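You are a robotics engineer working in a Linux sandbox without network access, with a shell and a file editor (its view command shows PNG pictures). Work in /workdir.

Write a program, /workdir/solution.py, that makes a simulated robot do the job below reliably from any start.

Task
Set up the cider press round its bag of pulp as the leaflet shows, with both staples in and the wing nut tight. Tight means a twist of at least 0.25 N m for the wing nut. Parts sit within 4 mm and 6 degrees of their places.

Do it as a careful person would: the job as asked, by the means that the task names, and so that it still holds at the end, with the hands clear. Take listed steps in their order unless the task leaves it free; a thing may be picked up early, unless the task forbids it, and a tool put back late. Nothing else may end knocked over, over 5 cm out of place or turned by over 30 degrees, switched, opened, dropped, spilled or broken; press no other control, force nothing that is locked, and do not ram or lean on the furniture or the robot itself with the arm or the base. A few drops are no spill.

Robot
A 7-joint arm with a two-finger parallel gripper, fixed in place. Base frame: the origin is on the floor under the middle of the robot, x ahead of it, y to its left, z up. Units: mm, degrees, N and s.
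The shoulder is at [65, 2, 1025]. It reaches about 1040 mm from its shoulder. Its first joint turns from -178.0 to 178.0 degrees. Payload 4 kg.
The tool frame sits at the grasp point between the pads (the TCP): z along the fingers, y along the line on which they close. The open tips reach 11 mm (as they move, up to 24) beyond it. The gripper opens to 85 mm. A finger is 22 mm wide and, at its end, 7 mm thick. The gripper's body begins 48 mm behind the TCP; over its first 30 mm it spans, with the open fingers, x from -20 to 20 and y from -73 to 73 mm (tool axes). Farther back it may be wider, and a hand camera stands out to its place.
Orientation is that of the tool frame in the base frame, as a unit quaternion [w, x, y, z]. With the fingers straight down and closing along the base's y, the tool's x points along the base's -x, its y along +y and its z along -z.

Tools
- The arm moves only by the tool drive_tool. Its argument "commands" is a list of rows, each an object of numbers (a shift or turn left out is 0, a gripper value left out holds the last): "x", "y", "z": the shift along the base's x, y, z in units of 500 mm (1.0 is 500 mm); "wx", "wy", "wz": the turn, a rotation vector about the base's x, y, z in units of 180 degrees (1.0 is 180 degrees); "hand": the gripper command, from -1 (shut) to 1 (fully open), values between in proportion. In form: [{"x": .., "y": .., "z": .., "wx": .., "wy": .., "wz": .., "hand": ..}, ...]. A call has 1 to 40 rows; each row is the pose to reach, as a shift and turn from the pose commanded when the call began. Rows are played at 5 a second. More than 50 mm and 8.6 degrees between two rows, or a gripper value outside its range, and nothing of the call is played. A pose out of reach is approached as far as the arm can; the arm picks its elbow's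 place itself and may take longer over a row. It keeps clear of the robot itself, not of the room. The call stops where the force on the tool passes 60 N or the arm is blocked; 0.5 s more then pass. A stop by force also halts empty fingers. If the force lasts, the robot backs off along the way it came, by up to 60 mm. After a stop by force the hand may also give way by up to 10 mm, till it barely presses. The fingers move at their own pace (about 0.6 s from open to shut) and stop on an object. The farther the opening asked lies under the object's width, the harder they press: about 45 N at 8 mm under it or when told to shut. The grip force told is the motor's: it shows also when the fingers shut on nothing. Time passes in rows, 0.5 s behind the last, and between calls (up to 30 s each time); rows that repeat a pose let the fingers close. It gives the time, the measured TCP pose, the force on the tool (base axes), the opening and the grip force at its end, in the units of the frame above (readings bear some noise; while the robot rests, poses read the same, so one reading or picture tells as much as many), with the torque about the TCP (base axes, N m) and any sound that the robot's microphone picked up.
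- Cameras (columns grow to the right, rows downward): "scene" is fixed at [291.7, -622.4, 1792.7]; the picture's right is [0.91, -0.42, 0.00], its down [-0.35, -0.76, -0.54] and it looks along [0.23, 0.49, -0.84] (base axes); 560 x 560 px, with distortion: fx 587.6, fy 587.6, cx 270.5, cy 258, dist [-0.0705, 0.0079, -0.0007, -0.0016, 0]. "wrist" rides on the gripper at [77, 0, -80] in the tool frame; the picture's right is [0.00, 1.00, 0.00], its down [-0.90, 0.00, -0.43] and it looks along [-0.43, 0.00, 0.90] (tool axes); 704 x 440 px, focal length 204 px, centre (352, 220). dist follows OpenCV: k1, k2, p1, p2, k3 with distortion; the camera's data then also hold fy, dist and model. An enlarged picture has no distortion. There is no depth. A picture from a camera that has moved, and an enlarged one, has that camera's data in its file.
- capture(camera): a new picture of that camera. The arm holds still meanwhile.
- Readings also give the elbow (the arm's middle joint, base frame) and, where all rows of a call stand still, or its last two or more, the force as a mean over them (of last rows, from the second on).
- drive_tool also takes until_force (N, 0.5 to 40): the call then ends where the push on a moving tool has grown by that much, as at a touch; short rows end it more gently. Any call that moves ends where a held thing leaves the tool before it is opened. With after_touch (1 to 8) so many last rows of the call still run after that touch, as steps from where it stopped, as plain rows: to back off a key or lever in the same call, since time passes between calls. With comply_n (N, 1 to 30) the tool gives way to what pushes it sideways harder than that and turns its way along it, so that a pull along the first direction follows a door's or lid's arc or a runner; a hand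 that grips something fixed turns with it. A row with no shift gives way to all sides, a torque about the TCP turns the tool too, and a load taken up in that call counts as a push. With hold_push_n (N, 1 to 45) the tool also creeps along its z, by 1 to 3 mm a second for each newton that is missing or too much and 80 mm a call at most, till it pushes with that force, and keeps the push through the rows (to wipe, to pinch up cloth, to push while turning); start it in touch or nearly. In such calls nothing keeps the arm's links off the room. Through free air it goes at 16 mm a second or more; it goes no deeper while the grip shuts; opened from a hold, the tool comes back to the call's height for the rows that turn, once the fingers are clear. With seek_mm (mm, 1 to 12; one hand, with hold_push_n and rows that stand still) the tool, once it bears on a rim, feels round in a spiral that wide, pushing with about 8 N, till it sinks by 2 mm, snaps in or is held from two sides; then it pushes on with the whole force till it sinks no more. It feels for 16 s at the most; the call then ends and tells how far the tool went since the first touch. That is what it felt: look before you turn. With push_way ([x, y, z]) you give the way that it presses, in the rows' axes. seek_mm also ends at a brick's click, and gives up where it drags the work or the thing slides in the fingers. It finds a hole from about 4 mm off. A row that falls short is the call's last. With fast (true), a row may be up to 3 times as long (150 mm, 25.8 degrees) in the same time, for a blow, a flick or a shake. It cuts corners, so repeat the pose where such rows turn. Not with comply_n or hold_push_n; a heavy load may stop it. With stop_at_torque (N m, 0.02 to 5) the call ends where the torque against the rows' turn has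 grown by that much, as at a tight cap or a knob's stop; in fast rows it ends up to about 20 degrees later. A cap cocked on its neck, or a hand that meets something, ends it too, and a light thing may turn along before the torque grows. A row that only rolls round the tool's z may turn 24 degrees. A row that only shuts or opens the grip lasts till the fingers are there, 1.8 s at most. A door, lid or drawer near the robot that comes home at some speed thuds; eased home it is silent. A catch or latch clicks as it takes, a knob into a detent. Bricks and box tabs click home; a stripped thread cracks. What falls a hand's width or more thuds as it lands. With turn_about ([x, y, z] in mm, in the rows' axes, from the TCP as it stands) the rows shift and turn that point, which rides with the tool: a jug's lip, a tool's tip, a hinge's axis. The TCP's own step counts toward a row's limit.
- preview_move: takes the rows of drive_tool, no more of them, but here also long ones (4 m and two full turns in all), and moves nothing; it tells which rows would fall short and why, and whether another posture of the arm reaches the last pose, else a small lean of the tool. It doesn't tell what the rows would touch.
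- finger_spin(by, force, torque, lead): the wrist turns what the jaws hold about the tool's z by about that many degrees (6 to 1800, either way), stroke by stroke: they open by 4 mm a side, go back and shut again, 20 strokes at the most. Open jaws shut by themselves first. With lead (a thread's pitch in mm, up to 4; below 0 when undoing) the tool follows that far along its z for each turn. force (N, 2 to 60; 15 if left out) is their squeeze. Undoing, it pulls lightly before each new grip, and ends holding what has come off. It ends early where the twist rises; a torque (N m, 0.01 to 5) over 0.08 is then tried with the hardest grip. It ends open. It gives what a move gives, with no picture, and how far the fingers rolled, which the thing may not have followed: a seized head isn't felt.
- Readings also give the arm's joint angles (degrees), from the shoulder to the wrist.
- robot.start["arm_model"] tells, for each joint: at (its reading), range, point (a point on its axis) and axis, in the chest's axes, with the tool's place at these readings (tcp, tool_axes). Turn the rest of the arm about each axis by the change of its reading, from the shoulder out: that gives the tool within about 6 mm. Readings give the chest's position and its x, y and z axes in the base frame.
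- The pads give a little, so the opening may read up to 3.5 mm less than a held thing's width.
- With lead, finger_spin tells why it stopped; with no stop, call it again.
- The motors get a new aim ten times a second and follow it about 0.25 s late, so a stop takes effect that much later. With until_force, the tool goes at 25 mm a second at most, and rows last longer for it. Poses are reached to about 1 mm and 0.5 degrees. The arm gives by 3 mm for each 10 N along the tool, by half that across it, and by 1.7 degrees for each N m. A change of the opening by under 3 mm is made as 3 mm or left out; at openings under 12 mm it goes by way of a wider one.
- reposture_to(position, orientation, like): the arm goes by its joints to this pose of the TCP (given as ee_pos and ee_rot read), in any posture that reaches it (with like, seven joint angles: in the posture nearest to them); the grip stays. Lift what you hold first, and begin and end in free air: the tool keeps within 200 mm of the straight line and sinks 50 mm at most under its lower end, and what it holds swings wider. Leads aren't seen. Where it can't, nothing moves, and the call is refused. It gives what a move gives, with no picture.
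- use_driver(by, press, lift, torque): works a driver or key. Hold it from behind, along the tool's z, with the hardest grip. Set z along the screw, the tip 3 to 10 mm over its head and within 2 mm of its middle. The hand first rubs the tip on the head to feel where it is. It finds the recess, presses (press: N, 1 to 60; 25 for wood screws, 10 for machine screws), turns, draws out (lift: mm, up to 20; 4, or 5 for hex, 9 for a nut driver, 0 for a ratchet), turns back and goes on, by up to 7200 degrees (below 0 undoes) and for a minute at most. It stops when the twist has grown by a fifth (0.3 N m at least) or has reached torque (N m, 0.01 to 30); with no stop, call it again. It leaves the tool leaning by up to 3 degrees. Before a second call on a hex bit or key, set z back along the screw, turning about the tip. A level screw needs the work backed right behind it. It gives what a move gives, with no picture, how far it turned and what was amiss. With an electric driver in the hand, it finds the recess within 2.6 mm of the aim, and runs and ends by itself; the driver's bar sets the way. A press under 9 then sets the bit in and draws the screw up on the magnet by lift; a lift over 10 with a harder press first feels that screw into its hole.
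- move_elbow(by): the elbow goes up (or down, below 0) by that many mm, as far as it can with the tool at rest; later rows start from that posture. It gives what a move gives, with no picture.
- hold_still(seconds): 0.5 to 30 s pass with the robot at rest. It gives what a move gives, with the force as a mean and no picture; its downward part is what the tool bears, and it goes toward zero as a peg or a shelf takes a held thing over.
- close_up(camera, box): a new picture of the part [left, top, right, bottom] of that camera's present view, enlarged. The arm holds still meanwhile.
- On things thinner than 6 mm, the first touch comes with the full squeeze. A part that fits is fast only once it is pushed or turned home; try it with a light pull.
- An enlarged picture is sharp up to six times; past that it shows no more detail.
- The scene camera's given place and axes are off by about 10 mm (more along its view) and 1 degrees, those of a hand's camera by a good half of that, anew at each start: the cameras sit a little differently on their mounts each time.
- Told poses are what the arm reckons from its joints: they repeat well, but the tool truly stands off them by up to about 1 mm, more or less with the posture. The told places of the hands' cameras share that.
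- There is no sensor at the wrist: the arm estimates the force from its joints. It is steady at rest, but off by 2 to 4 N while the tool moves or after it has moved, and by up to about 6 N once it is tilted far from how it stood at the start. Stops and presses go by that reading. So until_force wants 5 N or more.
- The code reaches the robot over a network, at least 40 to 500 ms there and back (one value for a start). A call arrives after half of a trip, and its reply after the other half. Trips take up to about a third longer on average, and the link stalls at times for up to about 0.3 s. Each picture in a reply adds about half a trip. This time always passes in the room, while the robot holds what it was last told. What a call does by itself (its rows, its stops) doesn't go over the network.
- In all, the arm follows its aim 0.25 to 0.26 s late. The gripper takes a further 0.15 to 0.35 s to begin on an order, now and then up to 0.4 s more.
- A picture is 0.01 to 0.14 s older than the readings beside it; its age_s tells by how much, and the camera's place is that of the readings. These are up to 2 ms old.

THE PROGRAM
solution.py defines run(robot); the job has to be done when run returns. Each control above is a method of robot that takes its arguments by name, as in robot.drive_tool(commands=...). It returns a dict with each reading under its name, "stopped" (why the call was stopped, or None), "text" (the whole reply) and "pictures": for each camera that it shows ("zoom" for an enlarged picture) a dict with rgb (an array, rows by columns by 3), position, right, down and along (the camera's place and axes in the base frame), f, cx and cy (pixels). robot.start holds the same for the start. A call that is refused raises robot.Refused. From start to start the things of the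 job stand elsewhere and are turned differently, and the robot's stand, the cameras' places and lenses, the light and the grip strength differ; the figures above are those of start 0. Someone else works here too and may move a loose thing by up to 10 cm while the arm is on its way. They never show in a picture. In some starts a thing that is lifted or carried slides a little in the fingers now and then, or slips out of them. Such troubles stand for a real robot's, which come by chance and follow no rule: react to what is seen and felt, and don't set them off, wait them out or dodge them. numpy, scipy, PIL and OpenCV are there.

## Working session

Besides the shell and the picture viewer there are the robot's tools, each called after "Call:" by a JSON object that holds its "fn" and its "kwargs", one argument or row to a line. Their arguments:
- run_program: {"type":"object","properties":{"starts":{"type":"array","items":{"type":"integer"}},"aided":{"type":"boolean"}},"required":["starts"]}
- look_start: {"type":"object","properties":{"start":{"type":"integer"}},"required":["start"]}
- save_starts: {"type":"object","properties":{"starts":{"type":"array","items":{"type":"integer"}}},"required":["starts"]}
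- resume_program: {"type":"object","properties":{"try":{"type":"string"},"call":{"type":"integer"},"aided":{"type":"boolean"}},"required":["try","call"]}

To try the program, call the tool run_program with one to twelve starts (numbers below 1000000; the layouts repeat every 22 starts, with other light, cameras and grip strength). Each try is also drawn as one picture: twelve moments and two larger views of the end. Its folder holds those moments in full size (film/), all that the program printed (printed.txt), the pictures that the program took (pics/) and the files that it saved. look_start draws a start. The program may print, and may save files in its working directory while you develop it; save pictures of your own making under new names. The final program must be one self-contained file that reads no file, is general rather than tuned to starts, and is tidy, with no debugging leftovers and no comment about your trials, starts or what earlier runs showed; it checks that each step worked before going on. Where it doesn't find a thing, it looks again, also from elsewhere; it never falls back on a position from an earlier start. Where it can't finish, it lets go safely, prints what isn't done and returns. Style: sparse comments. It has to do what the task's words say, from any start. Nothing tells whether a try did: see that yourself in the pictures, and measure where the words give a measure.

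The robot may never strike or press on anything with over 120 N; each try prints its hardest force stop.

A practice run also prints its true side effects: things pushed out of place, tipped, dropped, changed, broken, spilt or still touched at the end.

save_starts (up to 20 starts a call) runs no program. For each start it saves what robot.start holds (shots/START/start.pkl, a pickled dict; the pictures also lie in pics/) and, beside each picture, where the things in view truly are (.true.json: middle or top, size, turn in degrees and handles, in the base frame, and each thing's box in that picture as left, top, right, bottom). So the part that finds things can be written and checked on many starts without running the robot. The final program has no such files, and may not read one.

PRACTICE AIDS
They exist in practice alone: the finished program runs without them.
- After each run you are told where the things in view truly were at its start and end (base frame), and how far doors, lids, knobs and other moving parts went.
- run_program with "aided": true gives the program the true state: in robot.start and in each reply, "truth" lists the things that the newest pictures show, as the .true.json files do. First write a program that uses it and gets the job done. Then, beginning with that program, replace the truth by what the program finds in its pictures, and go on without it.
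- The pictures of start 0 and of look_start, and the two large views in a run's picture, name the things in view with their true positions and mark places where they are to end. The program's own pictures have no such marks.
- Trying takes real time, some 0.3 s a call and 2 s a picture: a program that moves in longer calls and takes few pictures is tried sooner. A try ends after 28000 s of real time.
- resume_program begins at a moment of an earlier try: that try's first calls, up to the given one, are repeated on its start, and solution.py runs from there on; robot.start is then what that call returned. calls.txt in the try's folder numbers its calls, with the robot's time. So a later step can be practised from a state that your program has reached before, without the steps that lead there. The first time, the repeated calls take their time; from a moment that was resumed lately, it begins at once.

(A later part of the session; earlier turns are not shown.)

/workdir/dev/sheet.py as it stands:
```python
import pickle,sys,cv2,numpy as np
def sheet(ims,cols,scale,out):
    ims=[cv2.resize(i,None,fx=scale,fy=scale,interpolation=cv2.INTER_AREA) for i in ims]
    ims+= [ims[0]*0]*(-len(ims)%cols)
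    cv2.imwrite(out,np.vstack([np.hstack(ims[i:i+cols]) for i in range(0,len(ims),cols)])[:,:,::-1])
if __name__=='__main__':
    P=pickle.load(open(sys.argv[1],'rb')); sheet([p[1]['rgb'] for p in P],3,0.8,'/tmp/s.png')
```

Call:
{"fn": "run_program", "kwargs": {
  "starts": [132,133,134,135,136,137,138,139,140,141,142]
}}

```text
start 132: the program ran to its end; ended at 821 s after 319 calls; force stops 0; side effects: none; picture: runs/033_start132/film.png
truly, at the start (base frame, mm): basket half middle [476.0, -69.0, 791.0], turned 176.0 degrees; locking staple middle [497.0, -230.0, 772.0], turned -90.0 degrees; half lid middle [776.0, -171.0, 757.0], turned -104.0 degrees; notched block middle [454.0, 106.0, 753.0], turned -87.0 degrees; plain block middle [599.0, 228.0, 752.0], turned 70.0 degrees; basket half middle [650.0, 106.0, 791.0], turned -87.0 degrees; locking staple middle [497.0, 130.0, 772.0], turned -90.0 degrees; half lid middle [608.0, -275.0, 757.0], turned -130.0 degrees; notched block middle [507.0, 309.0, 753.0], turned -128.0 degrees; plain block middle [684.0, 322.0, 752.0], turned -1.0 degrees; pressure plate middle [728.0, -516.0, 751.0], turned 108.0 degrees; wing nut middle [712.0, -407.0, 758.0], turned -22.0 degrees
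truly, at the end (base frame, mm): basket half middle [615.0, -91.0, 823.0], turned -90.0 degrees; locking staple middle [525.0, -50.0, 870.0], turned -90.0 degrees; half lid middle [615.0, -10.0, 879.0], turned 90.0 degrees; notched block middle [644.0, -51.0, 891.0], turned -91.0 degrees; plain block middle [616.0, -27.0, 910.0], turned 0.0 degrees; basket half middle [615.0, -10.0, 823.0], turned 90.0 degrees; locking staple middle [705.0, -50.0, 870.0], turned 91.0 degrees; half lid middle [615.0, -90.0, 879.0], turned -90.0 degrees; notched block middle [588.0, -50.0, 891.0], turned 90.0 degrees; plain block middle [615.0, -74.0, 910.0], turned -1.0 degrees; pressure plate middle [615.0, -51.0, 933.0], turned 172.0 degrees; wing nut middle [615.0, -50.0, 962.0], turned -49.0 degrees; leaflet middle [926.0, 156.0, 873.0], turned -77.0 degrees

start 133: the program ran to its end; ended at 859 s after 346 calls; force stops 0; side effects: none; picture: runs/033_start133/film.png
truly, at the start (base frame, mm): basket half middle [627.0, -72.0, 791.0], turned 83.0 degrees; locking staple middle [397.0, -130.0, 772.0], turned -90.0 degrees; half lid middle [412.0, -253.0, 757.0], turned 170.0 degrees; notched block middle [528.0, 492.0, 753.0], turned -14.0 degrees; plain block middle [628.0, 320.0, 752.0], turned 155.0 degrees; basket half middle [582.0, 192.0, 791.0], turned 66.0 degrees; locking staple middle [397.0, 230.0, 772.0], turned -90.0 degrees; half lid middle [671.0, -411.0, 757.0], turned 0.0 degrees; notched block middle [343.0, 170.0, 753.0], turned 92.0 degrees; plain block middle [581.0, 410.0, 752.0], turned -158.0 degrees; pressure plate middle [728.0, -226.0, 751.0], turned 143.0 degrees; wing nut middle [465.0, -429.0, 758.0], turned -163.0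 degrees
truly, at the end (base frame, mm): basket half middle [515.0, 9.0, 823.0], turned -90.0 degrees; locking staple middle [606.0, 49.0, 870.0], turned -90.0 degrees; half lid middle [515.0, 11.0, 879.0], turned -90.0 degrees; notched block middle [544.0, 49.0, 891.0], turned 90.0 degrees; plain block middle [515.0, 25.0, 910.0], turned 180.0 degrees; basket half middle [516.0, 90.0, 823.0], turned 90.0 degrees; locking staple middle [426.0, 49.0, 870.0], turned -90.0 degrees; half lid middle [515.0, 89.0, 879.0], turned 89.0 degrees; notched block middle [487.0, 49.0, 891.0], turned 90.0 degrees; plain block middle [517.0, 73.0, 910.0], turned 180.0 degrees; pressure plate middle [515.0, 49.0, 933.0], turned 46.0 degrees; wing nut middle [515.0, 50.0, 962.0], turned -50.0 degrees

start 134: the program ran to its end; ended at 1148 s after 415 calls; force stops 0; side effects: none; picture: runs/033_start134/film.png
truly, at the start (base frame, mm): basket half middle [712.0, -161.0, 791.0], turned 60.0 degrees; locking staple middle [497.0, -180.0, 772.0], turned -90.0 degrees; half lid middle [525.0, -517.0, 757.0], turned -69.0 degrees; notched block middle [551.0, 330.0, 753.0], turned -81.0 degrees; plain block middle [753.0, 413.0, 752.0], turned -90.0 degrees; basket half middle [757.0, 139.0, 791.0], turned 150.0 degrees; locking staple middle [497.0, 180.0, 772.0], turned -90.0 degrees; half lid middle [474.0, -317.0, 757.0], turned -168.0 degrees; notched block middle [584.0, 201.0, 753.0], turned -179.0 degrees; plain block middle [661.0, 351.0, 752.0], turned -98.0 degrees; pressure plate middle [574.0, -304.0, 751.0], turned -80.0 degrees; wing nut middle [901.0, -274.0, 758.0], turned -157.0 degrees
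truly, at the end (base frame, mm): basket half middle [615.0, -40.0, 823.0], turned -90.0 degrees; locking staple middle [526.0, 1.0, 870.0], turned -90.0 degrees; half lid middle [615.0, 39.0, 879.0], turned 90.0 degrees; notched block middle [646.0, 0.0, 891.0], turned 90.0 degrees; plain block middle [615.0, -24.0, 910.0], turned 180.0 degrees; basket half middle [615.0, 41.0, 823.0], turned 90.0 degrees; locking staple middle [706.0, 0.0, 870.0], turned -89.0 degrees; half lid middle [616.0, -39.0, 879.0], turned -90.0 degrees; notched block middle [588.0, 0.0, 891.0], turned 90.0 degrees; plain block middle [615.0, 24.0, 910.0], turned -180.0 degrees; pressure plate middle [614.0, 0.0, 933.0], turned -170.0 degrees; wing nut middle [615.0, 0.0, 962.0], turned -43.0 degrees

start 135: the program ran to its end; ended at 888 s after 321 calls; force stops 0; side effects: none; picture: runs/033_start135/film.png
truly, at the start (base frame, mm): basket half middle [685.0, -183.0, 791.0], turned 91.0 degrees; locking staple middle [447.0, -180.0, 772.0], turned -90.0 degrees; half lid middle [513.0, -320.0, 757.0], turned -163.0 degrees; notched block middle [497.0, 336.0, 753.0], turned 99.0 degrees; plain block middle [438.0, 309.0, 752.0], turned -85.0 degrees; basket half middle [697.0, 208.0, 791.0], turned 9.0 degrees; locking staple middle [447.0, 180.0, 772.0], turned -90.0 degrees; half lid middle [670.0, -492.0, 757.0], turned -86.0 degrees; notched block middle [595.0, 196.0, 753.0], turned -106.0 degrees; plain block middle [646.0, 424.0, 752.0], turned -71.0 degrees; pressure plate middle [855.0, -204.0, 751.0], turned -68.0 degrees; wing nut middle [702.0, -300.0, 758.0], turned -32.0 degrees
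truly, at the end (base frame, mm): basket half middle [565.0, 40.0, 823.0], turned 90.0 degrees; locking staple middle [475.0, 0.0, 870.0], turned -89.0 degrees; half lid middle [566.0, -39.0, 879.0], turned -90.0 degrees; notched block middle [537.0, 0.0, 891.0], turned -90.0 degrees; plain block middle [567.0, 23.0, 910.0], turned 180.0 degrees; basket half middle [566.0, -41.0, 823.0], turned -90.0 degrees; locking staple middle [655.0, -1.0, 870.0], turned 91.0 degrees; half lid middle [566.0, 39.0, 879.0], turned 90.0 degrees; notched block middle [593.0, -1.0, 891.0], turned 90.0 degrees; plain block middle [565.0, -24.0, 910.0], turned 180.0 degrees; pressure plate middle [566.0, 0.0, 933.0], turned 142.0 degrees; wing nut middle [565.0, 0.0, 962.0], turned -37.0 degrees; leaflet middle [891.0, 177.0, 873.0], turned -93.0 degrees

start 136: the program ran to its end; ended at 1212 s after 437 calls; force stops 0; side effects: none; picture: runs/033_start136/film.png
truly, at the start (base frame, mm): basket half middle [542.0, -236.0, 791.0], turned 88.0 degrees; locking staple middle [397.0, -230.0, 772.0], turned -90.0 degrees; half lid middle [549.0, -347.0, 757.0], turned -104.0 degrees; notched block middle [463.0, 338.0, 753.0], turned -85.0 degrees; plain block middle [385.0, 275.0, 752.0], turned -104.0 degrees; basket half middle [564.0, 162.0, 791.0], turned 99.0 degrees; locking staple middle [397.0, 130.0, 772.0], turned -90.0 degrees; half lid middle [453.0, -513.0, 757.0], turned 82.0 degrees; notched block middle [653.0, 345.0, 753.0], turned -176.0 degrees; plain block middle [359.0, -19.0, 752.0], turned -84.0 degrees; pressure plate middle [699.0, -324.0, 751.0], turned -105.0 degrees; wing nut middle [598.0, -490.0, 758.0], turned 45.0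 degrees
truly, at the end (base frame, mm): basket half middle [516.0, -90.0, 823.0], turned -90.0 degrees; locking staple middle [426.0, -50.0, 870.0], turned -90.0 degrees; half lid middle [515.0, -89.0, 879.0], turned -90.0 degrees; notched block middle [488.0, -51.0, 891.0], turned 90.0 degrees; plain block middle [517.0, -26.0, 910.0], turned -180.0 degrees; basket half middle [515.0, -9.0, 823.0], turned 90.0 degrees; locking staple middle [606.0, -50.0, 870.0], turned -90.0 degrees; half lid middle [516.0, -10.0, 879.0], turned 90.0 degrees; notched block middle [544.0, -50.0, 891.0], turned 90.0 degrees; plain block middle [517.0, -74.0, 910.0], turned -180.0 degrees; pressure plate middle [515.0, -50.0, 933.0], turned 169.0 degrees; wing nut middle [515.0, -50.0, 962.0], turned -35.0 degrees

start 137: the program ran to its end; ended at 1107 s after 427 calls; force stops 0; side effects: none; picture: runs/033_start137/film.png
truly, at the start (base frame, mm): basket half middle [582.0, -248.0, 791.0], turned 92.0 degrees; locking staple middle [447.0, -280.0, 772.0], turned -90.0 degrees; half lid middle [558.0, -352.0, 757.0], turned -82.0 degrees; notched block middle [401.0, 81.0, 753.0], turned 76.0 degrees; plain block middle [542.0, 237.0, 752.0], turned -98.0 degrees; basket half middle [614.0, 50.0, 791.0], turned 73.0 degrees; locking staple middle [447.0, 80.0, 772.0], turned -90.0 degrees; half lid middle [514.0, -540.0, 757.0], turned 31.0 degrees; notched block middle [449.0, 301.0, 753.0], turned 86.0 degrees; plain block middle [633.0, 321.0, 752.0], turned 23.0 degrees; pressure plate middle [641.0, -466.0, 751.0], turned 56.0 degrees; wing nut middle [696.0, -604.0, 758.0], turned 42.0 degrees
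truly, at the end (base frame, mm): basket half middle [565.0, -141.0, 823.0], turned -90.0 degrees; locking staple middle [475.0, -101.0, 870.0], turned -91.0 degrees; half lid middle [565.0, -140.0, 879.0], turned -90.0 degrees; notched block middle [594.0, -100.0, 891.0], turned -90.0 degrees; plain block middle [564.0, -124.0, 910.0], turned 179.0 degrees; basket half middle [566.0, -60.0, 823.0], turned 90.0 degrees; locking staple middle [656.0, -101.0, 870.0], turned 90.0 degrees; half lid middle [565.0, -61.0, 879.0], turned 90.0 degrees; notched block middle [538.0, -100.0, 891.0], turned -90.0 degrees; plain block middle [567.0, -76.0, 910.0], turned -1.0 degrees; pressure plate middle [565.0, -100.0, 933.0], turned -54.0 degrees; wing nut middle [565.0, -100.0, 962.0], turned -49.0 degrees; leaflet middle [890.0, 34.0, 873.0], turned -98.0 degrees

start 138: the program ran to its end; ended at 1389 s after 551 calls; force stops 0; side effects: none; picture: runs/033_start138/film.png
truly, at the start (base frame, mm): basket half middle [590.0, -291.0, 791.0], turned -90.0 degrees; locking staple middle [447.0, -280.0, 772.0], turned -90.0 degrees; half lid middle [603.0, -406.0, 757.0], turned -87.0 degrees; notched block middle [495.0, 239.0, 753.0], turned 84.0 degrees; plain block middle [553.0, 232.0, 752.0], turned -98.0 degrees; basket half middle [725.0, -118.0, 791.0], turned -1.0 degrees; locking staple middle [447.0, 80.0, 772.0], turned -90.0 degrees; half lid middle [629.0, -509.0, 757.0], turned -111.0 degrees; notched block middle [636.0, 70.0, 753.0], turned -133.0 degrees; plain block middle [655.0, 253.0, 752.0], turned -102.0 degrees; pressure plate middle [746.0, -379.0, 751.0], turned -169.0 degrees; wing nut middle [482.0, -526.0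, 758.0], turned -49.0 degrees
truly, at the end (base frame, mm): basket half middle [565.0, -141.0, 823.0], turned -89.0 degrees; locking staple middle [474.0, -103.0, 870.0], turned -89.0 degrees; half lid middle [566.0, -138.0, 879.0], turned -90.0 degrees; notched block middle [536.0, -101.0, 891.0], turned -90.0 degrees; plain block middle [565.0, -125.0, 910.0], turned 180.0 degrees; basket half middle [564.0, -60.0, 823.0], turned 91.0 degrees; locking staple middle [654.0, -99.0, 870.0], turned 91.0 degrees; half lid middle [565.0, -61.0, 879.0], turned 90.0 degrees; notched block middle [594.0, -101.0, 891.0], turned 90.0 degrees; plain block middle [567.0, -76.0, 910.0], turned 180.0 degrees; pressure plate middle [566.0, -100.0, 933.0], turned 9.0 degrees; wing nut middle [565.0, -100.0, 962.0], turned -50.0 degrees

start 139: the program ran to its end; ended at 1383 s after 503 calls; force stops 0; side effects: none; picture: runs/033_start139/film.png
truly, at the start (base frame, mm): basket half middle [719.0, -127.0, 791.0], turned 55.0 degrees; locking staple middle [397.0, -180.0, 772.0], turned -90.0 degrees; half lid middle [517.0, -232.0, 757.0], turned 77.0 degrees; notched block middle [401.0, 329.0, 753.0], turned -78.0 degrees; plain block middle [594.0, 305.0, 752.0], turned 179.0 degrees; basket half middle [585.0, 214.0, 791.0], turned 82.0 degrees; locking staple middle [397.0, 180.0, 772.0], turned -90.0 degrees; half lid middle [408.0, -385.0, 757.0], turned 112.0 degrees; notched block middle [453.0, 320.0, 753.0], turned -90.0 degrees; plain block middle [649.0, 414.0, 752.0], turned 51.0 degrees; pressure plate middle [550.0, -466.0, 751.0], turned 164.0 degrees; wing nut middle [630.0, -347.0, 758.0], turned 58.0 degrees
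truly, at the end (base frame, mm): basket half middle [515.0, -40.0, 823.0], turned -90.0 degrees; locking staple middle [426.0, 0.0, 870.0], turned 89.0 degrees; half lid middle [515.0, 39.0, 879.0], turned 90.0 degrees; notched block middle [488.0, -1.0, 891.0], turned -90.0 degrees; plain block middle [515.0, -24.0, 910.0], turned -180.0 degrees; basket half middle [516.0, 41.0, 823.0], turned 90.0 degrees; locking staple middle [606.0, 0.0, 870.0], turned -91.0 degrees; half lid middle [515.0, -40.0, 879.0], turned -90.0 degrees; notched block middle [544.0, -1.0, 891.0], turned -90.0 degrees; plain block middle [516.0, 23.0, 910.0], turned 0.0 degrees; pressure plate middle [515.0, 0.0, 933.0], turned 67.0 degrees; wing nut middle [515.0, 0.0, 962.0], turned -35.0 degrees

start 140: the program ran to its end; ended at 823 s after 322 calls; force stops 0; side effects: none; picture: runs/033_start140/film.png
truly, at the start (base frame, mm): basket half middle [639.0, -114.0, 791.0], turned -91.0 degrees; locking staple middle [447.0, -130.0, 772.0], turned -90.0 degrees; half lid middle [740.0, 98.0, 757.0], turned 60.0 degrees; notched block middle [464.0, 353.0, 753.0], turned -85.0 degrees; plain block middle [638.0, 420.0, 752.0], turned 147.0 degrees; basket half middle [416.0, 71.0, 791.0], turned 160.0 degrees; locking staple middle [447.0, 230.0, 772.0], turned -90.0 degrees; half lid middle [464.0, -367.0, 757.0], turned -99.0 degrees; notched block middle [569.0, 282.0, 753.0], turned -109.0 degrees; plain block middle [682.0, 234.0, 752.0], turned 170.0 degrees; pressure plate middle [509.0, -241.0, 751.0], turned 165.0 degrees; wing nut middle [744.0, -224.0, 758.0], turned -149.0 degrees
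truly, at the end (base frame, mm): basket half middle [565.0, 9.0, 823.0], turned -90.0 degrees; locking staple middle [656.0, 50.0, 870.0], turned 90.0 degrees; half lid middle [565.0, 90.0, 879.0], turned 90.0 degrees; notched block middle [538.0, 49.0, 891.0], turned -90.0 degrees; plain block middle [565.0, 26.0, 910.0], turned -180.0 degrees; basket half middle [565.0, 91.0, 823.0], turned 90.0 degrees; locking staple middle [476.0, 51.0, 870.0], turned -90.0 degrees; half lid middle [565.0, 11.0, 879.0], turned -90.0 degrees; notched block middle [594.0, 49.0, 891.0], turned -90.0 degrees; plain block middle [565.0, 73.0, 910.0], turned -180.0 degrees; pressure plate middle [566.0, 50.0, 933.0], turned 67.0 degrees; wing nut middle [565.0, 50.0, 962.0], turned 134.0 degrees

start 141: the program ran to its end; ended at 1006 s after 375 calls; force stops 0; side effects: none; picture: runs/033_start141/film.png
truly, at the start (base frame, mm): basket half middle [730.0, -129.0, 791.0], turned 57.0 degrees; locking staple middle [497.0, -180.0, 772.0], turned -90.0 degrees; half lid middle [598.0, -295.0, 757.0], turned -82.0 degrees; notched block middle [533.0, 389.0, 753.0], turned -148.0 degrees; plain block middle [751.0, 357.0, 752.0], turned -61.0 degrees; basket half middle [662.0, 164.0, 791.0], turned 83.0 degrees; locking staple middle [497.0, 180.0, 772.0], turned -90.0 degrees; half lid middle [522.0, -420.0, 757.0], turned -78.0 degrees; notched block middle [570.0, 286.0, 753.0], turned -156.0 degrees; plain block middle [678.0, 330.0, 752.0], turned -92.0 degrees; pressure plate middle [562.0, -517.0, 751.0], turned -83.0 degrees; wing nut middle [829.0, -276.0, 758.0], turned -134.0 degrees
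truly, at the end (base frame, mm): basket half middle [616.0, -41.0, 823.0], turned -90.0 degrees; locking staple middle [706.0, -1.0, 870.0], turned -89.0 degrees; half lid middle [616.0, -39.0, 879.0], turned -90.0 degrees; notched block middle [644.0, 1.0, 891.0], turned -90.0 degrees; plain block middle [615.0, -23.0, 910.0], turned 1.0 degrees; basket half middle [615.0, 40.0, 823.0], turned 90.0 degrees; locking staple middle [526.0, 0.0, 870.0], turned -88.0 degrees; half lid middle [615.0, 39.0, 879.0], turned 91.0 degrees; notched block middle [588.0, 1.0, 891.0], turned 90.0 degrees; plain block middle [617.0, 24.0, 910.0], turned 179.0 degrees; pressure plate middle [615.0, -1.0, 933.0], turned -171.0 degrees; wing nut middle [615.0, 0.0, 962.0], turned -47.0 degrees

start 142: the program ran to its end; ended at 867 s after 352 calls; force stops 0; side effects: none; picture: runs/033_start142/film.png
truly, at the start (base frame, mm): basket half middle [741.0, -390.0, 791.0], turned -30.0 degrees; locking staple middle [397.0, -180.0, 772.0], turned -90.0 degrees; half lid middle [656.0, -173.0, 757.0], turned -131.0 degrees; notched block middle [402.0, 295.0, 753.0], turned -96.0 degrees; plain block middle [488.0, 239.0, 752.0], turned -1.0 degrees; basket half middle [528.0, 146.0, 791.0], turned -105.0 degrees; locking staple middle [397.0, 180.0, 772.0], turned -90.0 degrees; half lid middle [448.0, -459.0, 757.0], turned 114.0 degrees; notched block middle [484.0, 370.0, 753.0], turned -79.0 degrees; plain block middle [737.0, 318.0, 752.0], turned -145.0 degrees; pressure plate middle [713.0, -8.0, 751.0], turned -112.0 degrees; wing nut middle [564.0, -389.0, 758.0], turned 85.0 degrees
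truly, at the end (base frame, mm): basket half middle [516.0, -41.0, 823.0], turned -90.0 degrees; locking staple middle [606.0, -1.0, 870.0], turned 90.0 degrees; half lid middle [516.0, -39.0, 879.0], turned -90.0 degrees; notched block middle [488.0, 0.0, 891.0], turned 90.0 degrees; plain block middle [517.0, 24.0, 910.0], turned 0.0 degrees; basket half middle [516.0, 40.0, 823.0], turned 90.0 degrees; locking staple middle [425.0, 0.0, 870.0], turned 90.0 degrees; half lid middle [516.0, 39.0, 879.0], turned 90.0 degrees; notched block middle [543.0, 0.0, 891.0], turned 90.0 degrees; plain block middle [516.0, -24.0, 910.0], turned -180.0 degrees; pressure plate middle [515.0, 0.0, 933.0], turned 159.0 degrees; wing nut middle [515.0, 0.0, 962.0], turned 144.0 degrees
```

View /workdir/runs/033_start138/film.png

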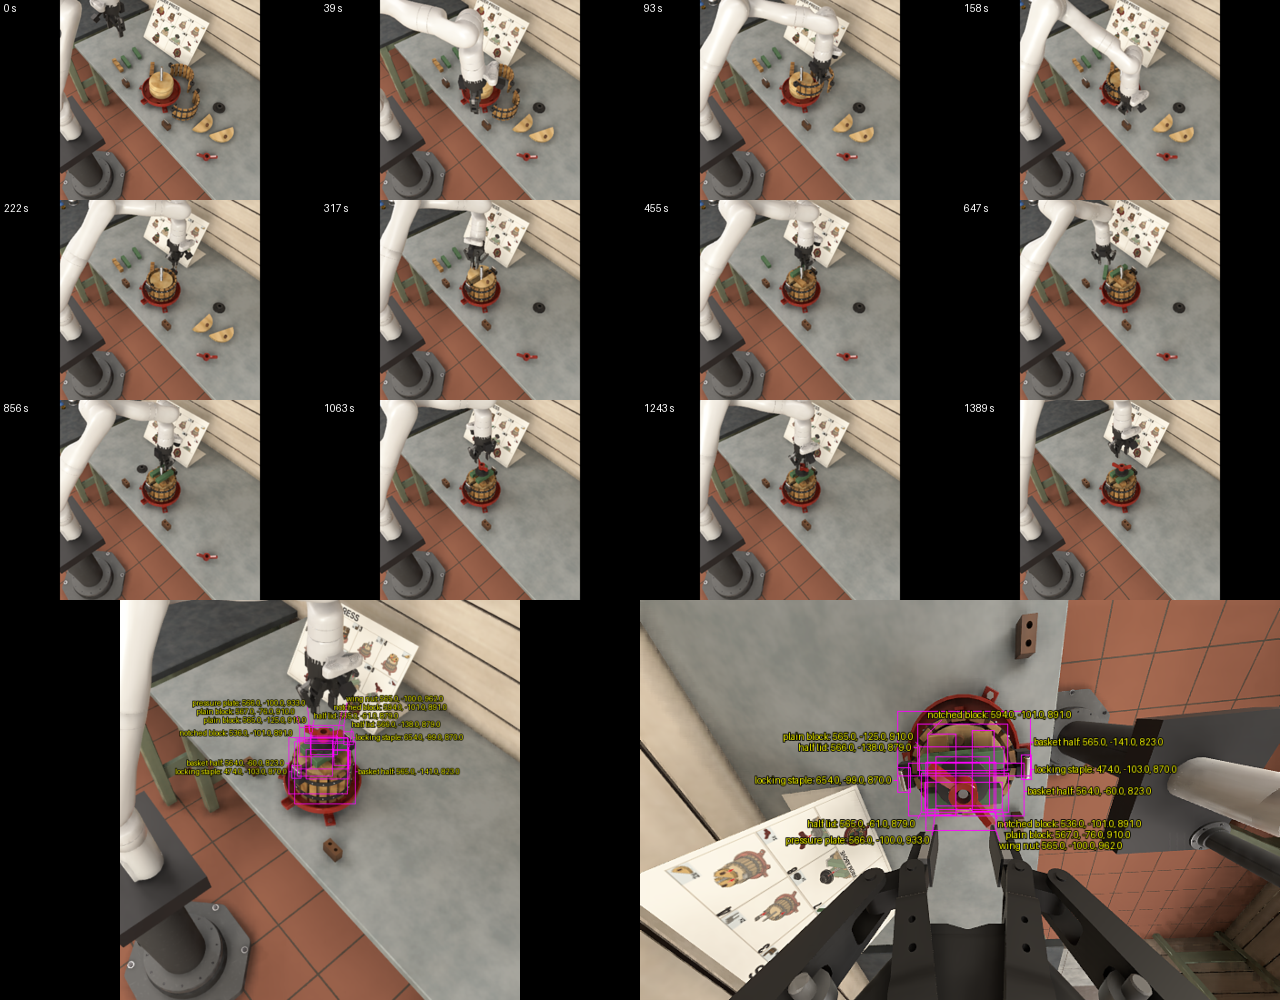

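```bash
cd /workdir/runs; ls 033_start138; wc -c 033_start*/printed.txt; tail -14 033_start138/calls.txt | cut -c1-200; for d in 033_start*; do echo -n "$d left-the-tool:"; grep -c "left the tool" $d/calls.txt; done
```

```text
calls.txt
film
film.png
pics
printed.txt
solution.py
0 033_start132/printed.txt
0 033_start133/printed.txt
0 033_start134/printed.txt
0 033_start135/printed.txt
0 033_start136/printed.txt
0 033_start137/printed.txt
0 033_start138/printed.txt
0 033_start139/printed.txt
0 033_start140/printed.txt
0 033_start141/printed.txt
0 033_start142/printed.txt
0 total
538 1368.4 s hold_still
539 1369.7 s hold_still
540 1371.5 s drive_tool
541 1372.8 s hold_still
542 1374.1 s hold_still
543 1375.4 s hold_still
544 1377.4 s drive_tool
545 1378.7 s hold_still
546 1380.0 s hold_still
547 1381.3 s hold_still
548 1383.3 s drive_tool
549 1385.5 s drive_tool
550 1387.4 s drive_tool
551 1388.6 s drive_tool
033_start132 left-the-tool:0
033_start133 left-the-tool:0
033_start134 left-the-tool:0
033_start135 left-the-tool:0
033_start136 left-the-tool:0
033_start137 left-the-tool:0
033_start138 left-the-tool:0
033_start139 left-the-tool:0
033_start140 left-the-tool:0
033_start141 left-the-tool:0
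033_start142 left-the-tool:0
```

Call:
{"fn": "run_program", "kwargs": {
  "starts": [143,144,145,146,147,148,149,150,151,152,153]
}}

```text
start 143: the program ran to its end; ended at 760 s after 308 calls; force stops 0; side effects: none; picture: runs/034_start143/film.png
truly, at the start (base frame, mm): basket half middle [696.0, -223.0, 791.0], turned 168.0 degrees; locking staple middle [447.0, -130.0, 772.0], turned -90.0 degrees; half lid middle [715.0, -15.0, 757.0], turned 51.0 degrees; notched block middle [485.0, 270.0, 753.0], turned 87.0 degrees; plain block middle [704.0, 371.0, 752.0], turned -91.0 degrees; basket half middle [668.0, 220.0, 791.0], turned -118.0 degrees; locking staple middle [447.0, 230.0, 772.0], turned -90.0 degrees; half lid middle [517.0, -429.0, 757.0], turned 1.0 degrees; notched block middle [533.0, 491.0, 753.0], turned -105.0 degrees; plain block middle [638.0, 399.0, 752.0], turned -98.0 degrees; pressure plate middle [419.0, -247.0, 751.0], turned -95.0 degrees; wing nut middle [595.0, -442.0, 758.0], turned -85.0 degrees
truly, at the end (base frame, mm): basket half middle [565.0, 9.0, 823.0], turned -90.0 degrees; locking staple middle [655.0, 50.0, 870.0], turned 90.0 degrees; half lid middle [565.0, 10.0, 879.0], turned -90.0 degrees; notched block middle [538.0, 50.0, 891.0], turned 90.0 degrees; plain block middle [565.0, 26.0, 910.0], turned 180.0 degrees; basket half middle [565.0, 91.0, 823.0], turned 90.0 degrees; locking staple middle [475.0, 51.0, 870.0], turned -90.0 degrees; half lid middle [565.0, 89.0, 879.0], turned 90.0 degrees; notched block middle [593.0, 50.0, 891.0], turned -90.0 degrees; plain block middle [565.0, 74.0, 910.0], turned -180.0 degrees; pressure plate middle [565.0, 50.0, 933.0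], turned 166.0 degrees; wing nut middle [565.0, 50.0, 962.0], turned -48.0 degrees

start 144: the program ran to its end; ended at 1006 s after 387 calls; force stops 0; side effects: none; picture: runs/034_start144/film.png
truly, at the start (base frame, mm): basket half middle [717.0, -268.0, 791.0], turned -108.0 degrees; locking staple middle [497.0, -230.0, 772.0], turned -90.0 degrees; half lid middle [759.0, -138.0, 757.0], turned 106.0 degrees; notched block middle [523.0, 241.0, 753.0], turned -94.0 degrees; plain block middle [612.0, 178.0, 752.0], turned 63.0 degrees; basket half middle [801.0, 118.0, 791.0], turned 12.0 degrees; locking staple middle [497.0, 130.0, 772.0], turned -90.0 degrees; half lid middle [504.0, -385.0, 757.0], turned 89.0 degrees; notched block middle [522.0, 392.0, 753.0], turned 178.0 degrees; plain block middle [634.0, 94.0, 752.0], turned 3.0 degrees; pressure plate middle [640.0, -418.0, 751.0], turned -58.0 degrees; wing nut middle [537.0, -575.0, 758.0], turned 131.0 degrees
truly, at the end (base frame, mm): basket half middle [616.0, -91.0, 823.0], turned -90.0 degrees; locking staple middle [525.0, -50.0, 870.0], turned -89.0 degrees; half lid middle [616.0, -11.0, 879.0], turned 90.0 degrees; notched block middle [644.0, -51.0, 891.0], turned -90.0 degrees; plain block middle [615.0, -27.0, 910.0], turned 0.0 degrees; basket half middle [615.0, -10.0, 823.0], turned 90.0 degrees; locking staple middle [705.0, -50.0, 870.0], turned 93.0 degrees; half lid middle [616.0, -89.0, 879.0], turned -90.0 degrees; notched block middle [588.0, -51.0, 891.0], turned 90.0 degrees; plain block middle [616.0, -74.0, 910.0], turned 0.0 degrees; pressure plate middle [615.0, -50.0, 933.0], turned -142.0 degrees; wing nut middle [615.0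, -50.0, 962.0], turned 138.0 degrees

start 145: the program ran to its end; ended at 230 s after 101 calls; force stops 0; side effects: none; picture: runs/034_start145/film.png
truly, at the start (base frame, mm): basket half middle [707.0, -194.0, 791.0], turned -72.0 degrees; locking staple middle [497.0, -230.0, 772.0], turned -90.0 degrees; half lid middle [547.0, -342.0, 757.0], turned -77.0 degrees; notched block middle [532.0, 245.0, 753.0], turned 129.0 degrees; plain block middle [642.0, 280.0, 752.0], turned -95.0 degrees; basket half middle [705.0, 62.0, 791.0], turned 59.0 degrees; locking staple middle [497.0, 130.0, 772.0], turned -90.0 degrees; half lid middle [566.0, -499.0, 757.0], turned 167.0 degrees; notched block middle [538.0, 374.0, 753.0], turned -7.0 degrees; plain block middle [719.0, 214.0, 752.0], turned -46.0 degrees; pressure plate middle [743.0, -337.0, 751.0], turned -121.0 degrees; wing nut middle [798.0, -519.0, 758.0], turned 146.0 degrees
truly, at the end (base frame, mm): basket half middle [615.0, -90.0, 823.0], turned -90.0 degrees; locking staple middle [525.0, -50.0, 870.0], turned -90.0 degrees; half lid middle [547.0, -342.0, 757.0], turned -77.0 degrees; notched block middle [532.0, 245.0, 753.0], turned 129.0 degrees; plain block middle [642.0, 280.0, 752.0], turned -95.0 degrees; basket half middle [615.0, -9.0, 823.0], turned 90.0 degrees; locking staple middle [594.0, 65.0, 765.0], turned -169.0 degrees; half lid middle [566.0, -499.0, 757.0], turned 167.0 degrees; notched block middle [538.0, 374.0, 753.0], turned -7.0 degrees; plain block middle [719.0, 214.0, 752.0], turned -46.0 degrees; pressure plate middle [743.0, -337.0, 751.0], turned -121.0 degrees; wing nut middle [798.0, -519.0, 758.0], turned 146.0 degrees
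Stopped: the staple is out of reach. Not fitted: staple, half lid, half lid, notched block, notched block, plain block, plain block, pressure plate, wing nut

start 146: the program ran to its end; ended at 990 s after 404 calls; force stops 0; side effects: none; picture: runs/034_start146/film.png
truly, at the start (base frame, mm): basket half middle [632.0, 485.0, 791.0], turned 26.0 degrees; locking staple middle [408.0, 224.0, 772.0], turned -45.0 degrees; half lid middle [542.0, 224.0, 757.0], turned -75.0 degrees; notched block middle [373.0, 597.0, 753.0], turned -115.0 degrees; plain block middle [90.0, 479.0, 752.0], turned 134.0 degrees; basket half middle [59.0, 698.0, 791.0], turned -152.0 degrees; locking staple middle [153.0, 479.0, 772.0], turned -45.0 degrees; half lid middle [590.0, 50.0, 757.0], turned -86.0 degrees; notched block middle [202.0, 808.0, 753.0], turned 156.0 degrees; plain block middle [214.0, 554.0, 752.0], turned -64.0 degrees; pressure plate middle [653.0, 290.0, 751.0], turned 136.0 degrees; wing nut middle [694.0, 148.0, 758.0], turned -15.0 degrees
truly, at the end (base frame, mm): basket half middle [393.0, 406.0, 823.0], turned -45.0 degrees; locking staple middle [428.0, 498.0, 870.0], turned 134.0 degrees; half lid middle [392.0, 408.0, 879.0], turned -45.0 degrees; notched block middle [344.0, 416.0, 891.0], turned -45.0 degrees; plain block middle [381.0, 419.0, 910.0], turned -135.0 degrees; basket half middle [336.0, 464.0, 823.0], turned 135.0 degrees; locking staple middle [301.0, 372.0, 870.0], turned -46.0 degrees; half lid middle [337.0, 463.0, 879.0], turned 135.0 degrees; notched block middle [384.0, 456.0, 891.0], turned -45.0 degrees; plain block middle [346.0, 452.0, 910.0], turned -135.0 degrees; pressure plate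 middle [365.0, 436.0, 933.0], turned 36.0 degrees; wing nut middle [364.0, 435.0, 962.0], turned 8.0 degrees

start 147: the program ran to its end; ended at 933 s after 323 calls; force stops 0; side effects: none; picture: runs/034_start147/film.png
truly, at the start (base frame, mm): basket half middle [701.0, -177.0, 791.0], turned -12.0 degrees; locking staple middle [497.0, -130.0, 772.0], turned -90.0 degrees; half lid middle [457.0, 28.0, 757.0], turned 147.0 degrees; notched block middle [474.0, 386.0, 753.0], turned 126.0 degrees; plain block middle [698.0, 388.0, 752.0], turned -108.0 degrees; basket half middle [694.0, 207.0, 791.0], turned -59.0 degrees; locking staple middle [497.0, 230.0, 772.0], turned -90.0 degrees; half lid middle [538.0, -469.0, 757.0], turned -36.0 degrees; notched block middle [569.0, 428.0, 753.0], turned -67.0 degrees; plain block middle [503.0, 281.0, 752.0], turned 2.0 degrees; pressure plate middle [509.0, -253.0, 751.0], turned 180.0 degrees; wing nut middle [679.0, -427.0, 758.0], turned -28.0 degrees
truly, at the end (base frame, mm): basket half middle [615.0, 9.0, 823.0], turned -90.0 degrees; locking staple middle [705.0, 50.0, 870.0], turned 87.0 degrees; half lid middle [616.0, 89.0, 879.0], turned 90.0 degrees; notched block middle [644.0, 49.0, 891.0], turned 90.0 degrees; plain block middle [615.0, 26.0, 910.0], turned 180.0 degrees; basket half middle [616.0, 90.0, 823.0], turned 90.0 degrees; locking staple middle [525.0, 49.0, 870.0], turned -92.0 degrees; half lid middle [616.0, 10.0, 879.0], turned -89.0 degrees; notched block middle [588.0, 49.0, 891.0], turned -90.0 degrees; plain block middle [617.0, 73.0, 910.0], turned 0.0 degrees; pressure plate middle [615.0, 49.0, 933.0], turned 87.0 degrees; wing nut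 middle [615.0, 50.0, 962.0], turned -46.0 degrees

start 148: the program ran to its end; ended at 912 s after 394 calls; force stops 0; side effects: none; picture: runs/034_start148/film.png
truly, at the start (base frame, mm): basket half middle [772.0, -137.0, 791.0], turned -67.0 degrees; locking staple middle [447.0, -130.0, 772.0], turned -90.0 degrees; half lid middle [513.0, -229.0, 757.0], turned -90.0 degrees; notched block middle [440.0, 360.0, 753.0], turned -97.0 degrees; plain block middle [702.0, 440.0, 752.0], turned -24.0 degrees; basket half middle [669.0, 173.0, 791.0], turned 50.0 degrees; locking staple middle [447.0, 230.0, 772.0], turned -90.0 degrees; half lid middle [461.0, -438.0, 757.0], turned 10.0 degrees; notched block middle [550.0, 397.0, 753.0], turned 150.0 degrees; plain block middle [600.0, 296.0, 752.0], turned 177.0 degrees; pressure plate middle [662.0, -404.0, 751.0], turned 55.0 degrees; wing nut middle [594.0, -109.0, 758.0], turned -93.0 degrees
truly, at the end (base frame, mm): basket half middle [566.0, 9.0, 823.0], turned -90.0 degrees; locking staple middle [656.0, 50.0, 870.0], turned 89.0 degrees; half lid middle [565.0, 11.0, 879.0], turned -90.0 degrees; notched block middle [538.0, 50.0, 891.0], turned -91.0 degrees; plain block middle [565.0, 26.0, 910.0], turned -1.0 degrees; basket half middle [566.0, 90.0, 823.0], turned 90.0 degrees; locking staple middle [476.0, 50.0, 870.0], turned -91.0 degrees; half lid middle [565.0, 90.0, 879.0], turned 90.0 degrees; notched block middle [594.0, 49.0, 891.0], turned -90.0 degrees; plain block middle [566.0, 74.0, 910.0], turned 180.0 degrees; pressure plate middle [566.0, 50.0, 933.0], turned -42.0 degrees; wing nut middle [565.0, 50.0, 962.0], turned -43.0 degrees

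start 149: the program ran to its end; ended at 903 s after 392 calls; force stops 0; side effects: none; picture: runs/034_start149/film.png
truly, at the start (base frame, mm): basket half middle [528.0, -182.0, 791.0], turned -87.0 degrees; locking staple middle [397.0, -180.0, 772.0], turned -90.0 degrees; half lid middle [561.0, -299.0, 757.0], turned -101.0 degrees; notched block middle [615.0, 265.0, 753.0], turned -17.0 degrees; plain block middle [382.0, 320.0, 752.0], turned 117.0 degrees; basket half middle [605.0, 129.0, 791.0], turned -114.0 degrees; locking staple middle [397.0, 180.0, 772.0], turned -90.0 degrees; half lid middle [465.0, -449.0, 757.0], turned -85.0 degrees; notched block middle [484.0, 357.0, 753.0], turned -69.0 degrees; plain block middle [637.0, 390.0, 752.0], turned -58.0 degrees; pressure plate middle [712.0, -460.0, 751.0], turned -149.0 degrees; wing nut middle [712.0, -98.0, 758.0], turned 59.0 degrees
truly, at the end (base frame, mm): basket half middle [515.0, -40.0, 823.0], turned -90.0 degrees; locking staple middle [606.0, -1.0, 870.0], turned -91.0 degrees; half lid middle [515.0, -39.0, 879.0], turned -90.0 degrees; notched block middle [542.0, -1.0, 891.0], turned 90.0 degrees; plain block middle [515.0, -24.0, 910.0], turned -180.0 degrees; basket half middle [515.0, 40.0, 823.0], turned 90.0 degrees; locking staple middle [426.0, 0.0, 870.0], turned -90.0 degrees; half lid middle [515.0, 38.0, 879.0], turned 91.0 degrees; notched block middle [486.0, -1.0, 891.0], turned -90.0 degrees; plain block middle [514.0, 22.0, 910.0], turned -180.0 degrees; pressure plate middle [515.0, 0.0, 933.0], turned -87.0 degrees; wing nut middle [515.0, 0.0, 962.0], turned -44.0 degrees; leaflet middle [853.0, 191.0, 873.0], turned -87.0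 degrees

start 150: the program ran to its end; ended at 841 s after 308 calls; force stops 0; side effects: none; picture: runs/034_start150/film.png
truly, at the start (base frame, mm): basket half middle [715.0, -149.0, 791.0], turned 90.0 degrees; locking staple middle [447.0, -180.0, 772.0], turned -90.0 degrees; half lid middle [481.0, -264.0, 757.0], turned -72.0 degrees; notched block middle [449.0, 444.0, 753.0], turned 177.0 degrees; plain block middle [625.0, 408.0, 752.0], turned 160.0 degrees; basket half middle [649.0, 156.0, 791.0], turned 76.0 degrees; locking staple middle [447.0, 180.0, 772.0], turned -90.0 degrees; half lid middle [657.0, -444.0, 757.0], turned -98.0 degrees; notched block middle [501.0, 243.0, 753.0], turned -87.0 degrees; plain block middle [742.0, 276.0, 752.0], turned 170.0 degrees; pressure plate middle [527.0, -397.0, 751.0], turned -157.0 degrees; wing nut middle [727.0, 60.0, 758.0], turned -177.0 degrees
truly, at the end (base frame, mm): basket half middle [565.0, -41.0, 823.0], turned -90.0 degrees; locking staple middle [474.0, 0.0, 870.0], turned 90.0 degrees; half lid middle [566.0, -38.0, 879.0], turned -90.0 degrees; notched block middle [538.0, 1.0, 891.0], turned 90.0 degrees; plain block middle [564.0, -23.0, 910.0], turned 180.0 degrees; basket half middle [565.0, 40.0, 823.0], turned 90.0 degrees; locking staple middle [655.0, 0.0, 870.0], turned -89.0 degrees; half lid middle [565.0, 39.0, 879.0], turned 90.0 degrees; notched block middle [594.0, 1.0, 891.0], turned -90.0 degrees; plain block middle [565.0, 25.0, 910.0], turned 180.0 degrees; pressure plate middle [565.0, 0.0, 933.0], turned 110.0 degrees; wing nut middle [565.0, 0.0, 962.0], turned 131.0 degrees

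start 151: the program ran to its end; ended at 840 s after 309 calls; force stops 0; side effects: none; picture: runs/034_start151/film.png
truly, at the start (base frame, mm): basket half middle [665.0, -217.0, 791.0], turned -21.0 degrees; locking staple middle [397.0, -230.0, 772.0], turned -90.0 degrees; half lid middle [511.0, -248.0, 757.0], turned 6.0 degrees; notched block middle [353.0, 225.0, 753.0], turned -101.0 degrees; plain block middle [382.0, 56.0, 752.0], turned 43.0 degrees; basket half middle [543.0, 115.0, 791.0], turned 86.0 degrees; locking staple middle [397.0, 130.0, 772.0], turned -90.0 degrees; half lid middle [448.0, -458.0, 757.0], turned 115.0 degrees; notched block middle [432.0, 290.0, 753.0], turned 57.0 degrees; plain block middle [544.0, 290.0, 752.0], turned 141.0 degrees; pressure plate middle [605.0, -431.0, 751.0], turned 112.0 degrees; wing nut middle [387.0, -327.0, 758.0], turned -72.0 degrees
truly, at the end (base frame, mm): basket half middle [516.0, -90.0, 823.0], turned -90.0 degrees; locking staple middle [426.0, -50.0, 870.0], turned -91.0 degrees; half lid middle [516.0, -11.0, 879.0], turned 90.0 degrees; notched block middle [544.0, -50.0, 891.0], turned 89.0 degrees; plain block middle [516.0, -73.0, 910.0], turned -1.0 degrees; basket half middle [516.0, -9.0, 823.0], turned 90.0 degrees; locking staple middle [605.0, -49.0, 870.0], turned 90.0 degrees; half lid middle [516.0, -89.0, 879.0], turned -90.0 degrees; notched block middle [488.0, -49.0, 891.0], turned -91.0 degrees; plain block middle [517.0, -27.0, 910.0], turned 179.0 degrees; pressure plate middle [515.0, -50.0, 933.0], turned 23.0 degrees; wing nut middle [515.0, -50.0, 962.0], turned -46.0 degrees

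start 152: the program ran to its end; ended at 844 s after 308 calls; force stops 0; side effects: none; picture: runs/034_start152/film.png
truly, at the start (base frame, mm): basket half middle [633.0, -164.0, 791.0], turned -49.0 degrees; locking staple middle [447.0, -180.0, 772.0], turned -90.0 degrees; half lid middle [446.0, -258.0, 757.0], turned -94.0 degrees; notched block middle [443.0, 339.0, 753.0], turned 80.0 degrees; plain block middle [420.0, 50.0, 752.0], turned 85.0 degrees; basket half middle [657.0, 172.0, 791.0], turned 90.0 degrees; locking staple middle [447.0, 180.0, 772.0], turned -90.0 degrees; half lid middle [508.0, -402.0, 757.0], turned 0.0 degrees; notched block middle [525.0, 282.0, 753.0], turned -54.0 degrees; plain block middle [634.0, 451.0, 752.0], turned -95.0 degrees; pressure plate middle [623.0, -441.0, 751.0], turned -19.0 degrees; wing nut middle [802.0, -330.0, 758.0], turned -121.0 degrees
truly, at the end (base frame, mm): basket half middle [565.0, -40.0, 823.0], turned -90.0 degrees; locking staple middle [476.0, 0.0, 870.0], turned -91.0 degrees; half lid middle [566.0, -39.0, 879.0], turned -90.0 degrees; notched block middle [537.0, -1.0, 891.0], turned -90.0 degrees; plain block middle [567.0, -25.0, 910.0], turned 0.0 degrees; basket half middle [565.0, 40.0, 823.0], turned 90.0 degrees; locking staple middle [655.0, 0.0, 870.0], turned -89.0 degrees; half lid middle [564.0, 39.0, 879.0], turned 90.0 degrees; notched block middle [594.0, 0.0, 891.0], turned -89.0 degrees; plain block middle [565.0, 24.0, 910.0], turned -180.0 degrees; pressure plate middle [565.0, 0.0, 933.0], turned -111.0 degrees; wing nut middle [565.0, 0.0, 962.0], turned -39.0 degrees

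start 153: the program ran to its end; ended at 857 s after 322 calls; force stops 0; side effects: none; picture: runs/034_start153/film.png
truly, at the start (base frame, mm): basket half middle [715.0, -41.0, 791.0], turned -118.0 degrees; locking staple middle [447.0, -80.0, 772.0], turned -90.0 degrees; half lid middle [405.0, 114.0, 757.0], turned -159.0 degrees; notched block middle [416.0, 500.0, 753.0], turned 100.0 degrees; plain block middle [508.0, 450.0, 752.0], turned -82.0 degrees; basket half middle [641.0, 260.0, 791.0], turned -100.0 degrees; locking staple middle [447.0, 280.0, 772.0], turned -90.0 degrees; half lid middle [491.0, -281.0, 757.0], turned 19.0 degrees; notched block middle [490.0, 325.0, 753.0], turned -85.0 degrees; plain block middle [581.0, 462.0, 752.0], turned 82.0 degrees; pressure plate middle [675.0, -217.0, 751.0], turned 149.0 degrees; wing nut middle [665.0, -338.0, 758.0], turned -144.0 degrees
truly, at the end (base frame, mm): basket half middle [566.0, 59.0, 823.0], turned -90.0 degrees; locking staple middle [656.0, 100.0, 870.0], turned 91.0 degrees; half lid middle [565.0, 139.0, 879.0], turned 90.0 degrees; notched block middle [537.0, 101.0, 891.0], turned 90.0 degrees; plain block middle [565.0, 77.0, 910.0], turned -180.0 degrees; basket half middle [565.0, 141.0, 823.0], turned 90.0 degrees; locking staple middle [476.0, 100.0, 870.0], turned -87.0 degrees; half lid middle [566.0, 60.0, 879.0], turned -90.0 degrees; notched block middle [593.0, 101.0, 891.0], turned -90.0 degrees; plain block middle [565.0, 125.0, 910.0], turned 0.0 degrees; pressure plate middle [565.0, 101.0, 933.0], turned 44.0 degrees; wing nut middle [565.0, 100.0, 962.0], turned -44.0 degrees
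```

```bash
cd /workdir/runs/034_start145; tail -32 calls.txt | tr '\n' ';'; echo; ls pics | grep png | tail -14 | tr '\n' ' '; cd /workdir/dev; python3 - <<'EOF'
import glob,cv2
from sheet import sheet
fs=sorted(glob.glob('/workdir/runs/034_start145/pics/*.png')+glob.glob('/workdir/runs/034_start145/pics/*.jpg'))[-9:]
ims=[]
for f in fs:
    im=cv2.imread(f)[:,:,::-1].copy(); im=cv2.resize(im,(704,440)); cv2.putText(im,f.split('/')[-1],(5,20),0,.6,(255,255,0),2); ims.append(im)
sheet(ims,3,.7,'/tmp/s.png')
EOF
```

```text
70 147.4 s close_up;71 149.4 s drive_tool;72 149.5 s close_up;73 154.4 s drive_tool;74 156.0 s drive_tool;75 158.0 s drive_tool;76 159.5 s drive_tool;77 159.6 s close_up;78 167.1 s drive_tool;79 167.2 s close_up;80 168.2 s drive_tool;81 172.1 s drive_tool;82 172.2 s close_up;83 174.0 s drive_tool;84 176.0 s drive_tool;85 179.8 s drive_tool;86 181.6 s drive_tool;87 183.9 s drive_tool;88 186.1 s drive_tool;89 186.2 s close_up;90 189.7 s drive_tool;91 189.7 s close_up;92 194.7 s drive_tool;93 194.8 s close_up;94 209.9 s drive_tool;95 210.0 s close_up;96 213.4 s drive_tool;97 213.5 s close_up;98 218.5 s drive_tool;99 218.5 s close_up;100 228.6 s drive_tool;101 229.5 s drive_tool;
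077_zoom.png 080_zoom.png 083_zoom.png 089_zoom.png 091_zoom.png 097_zoom.png 100_zoom.png 103_zoom.png 112_zoom.png 114_zoom.png 116_zoom.png 119_zoom.png 121_zoom.png 123_zoom.png 
```

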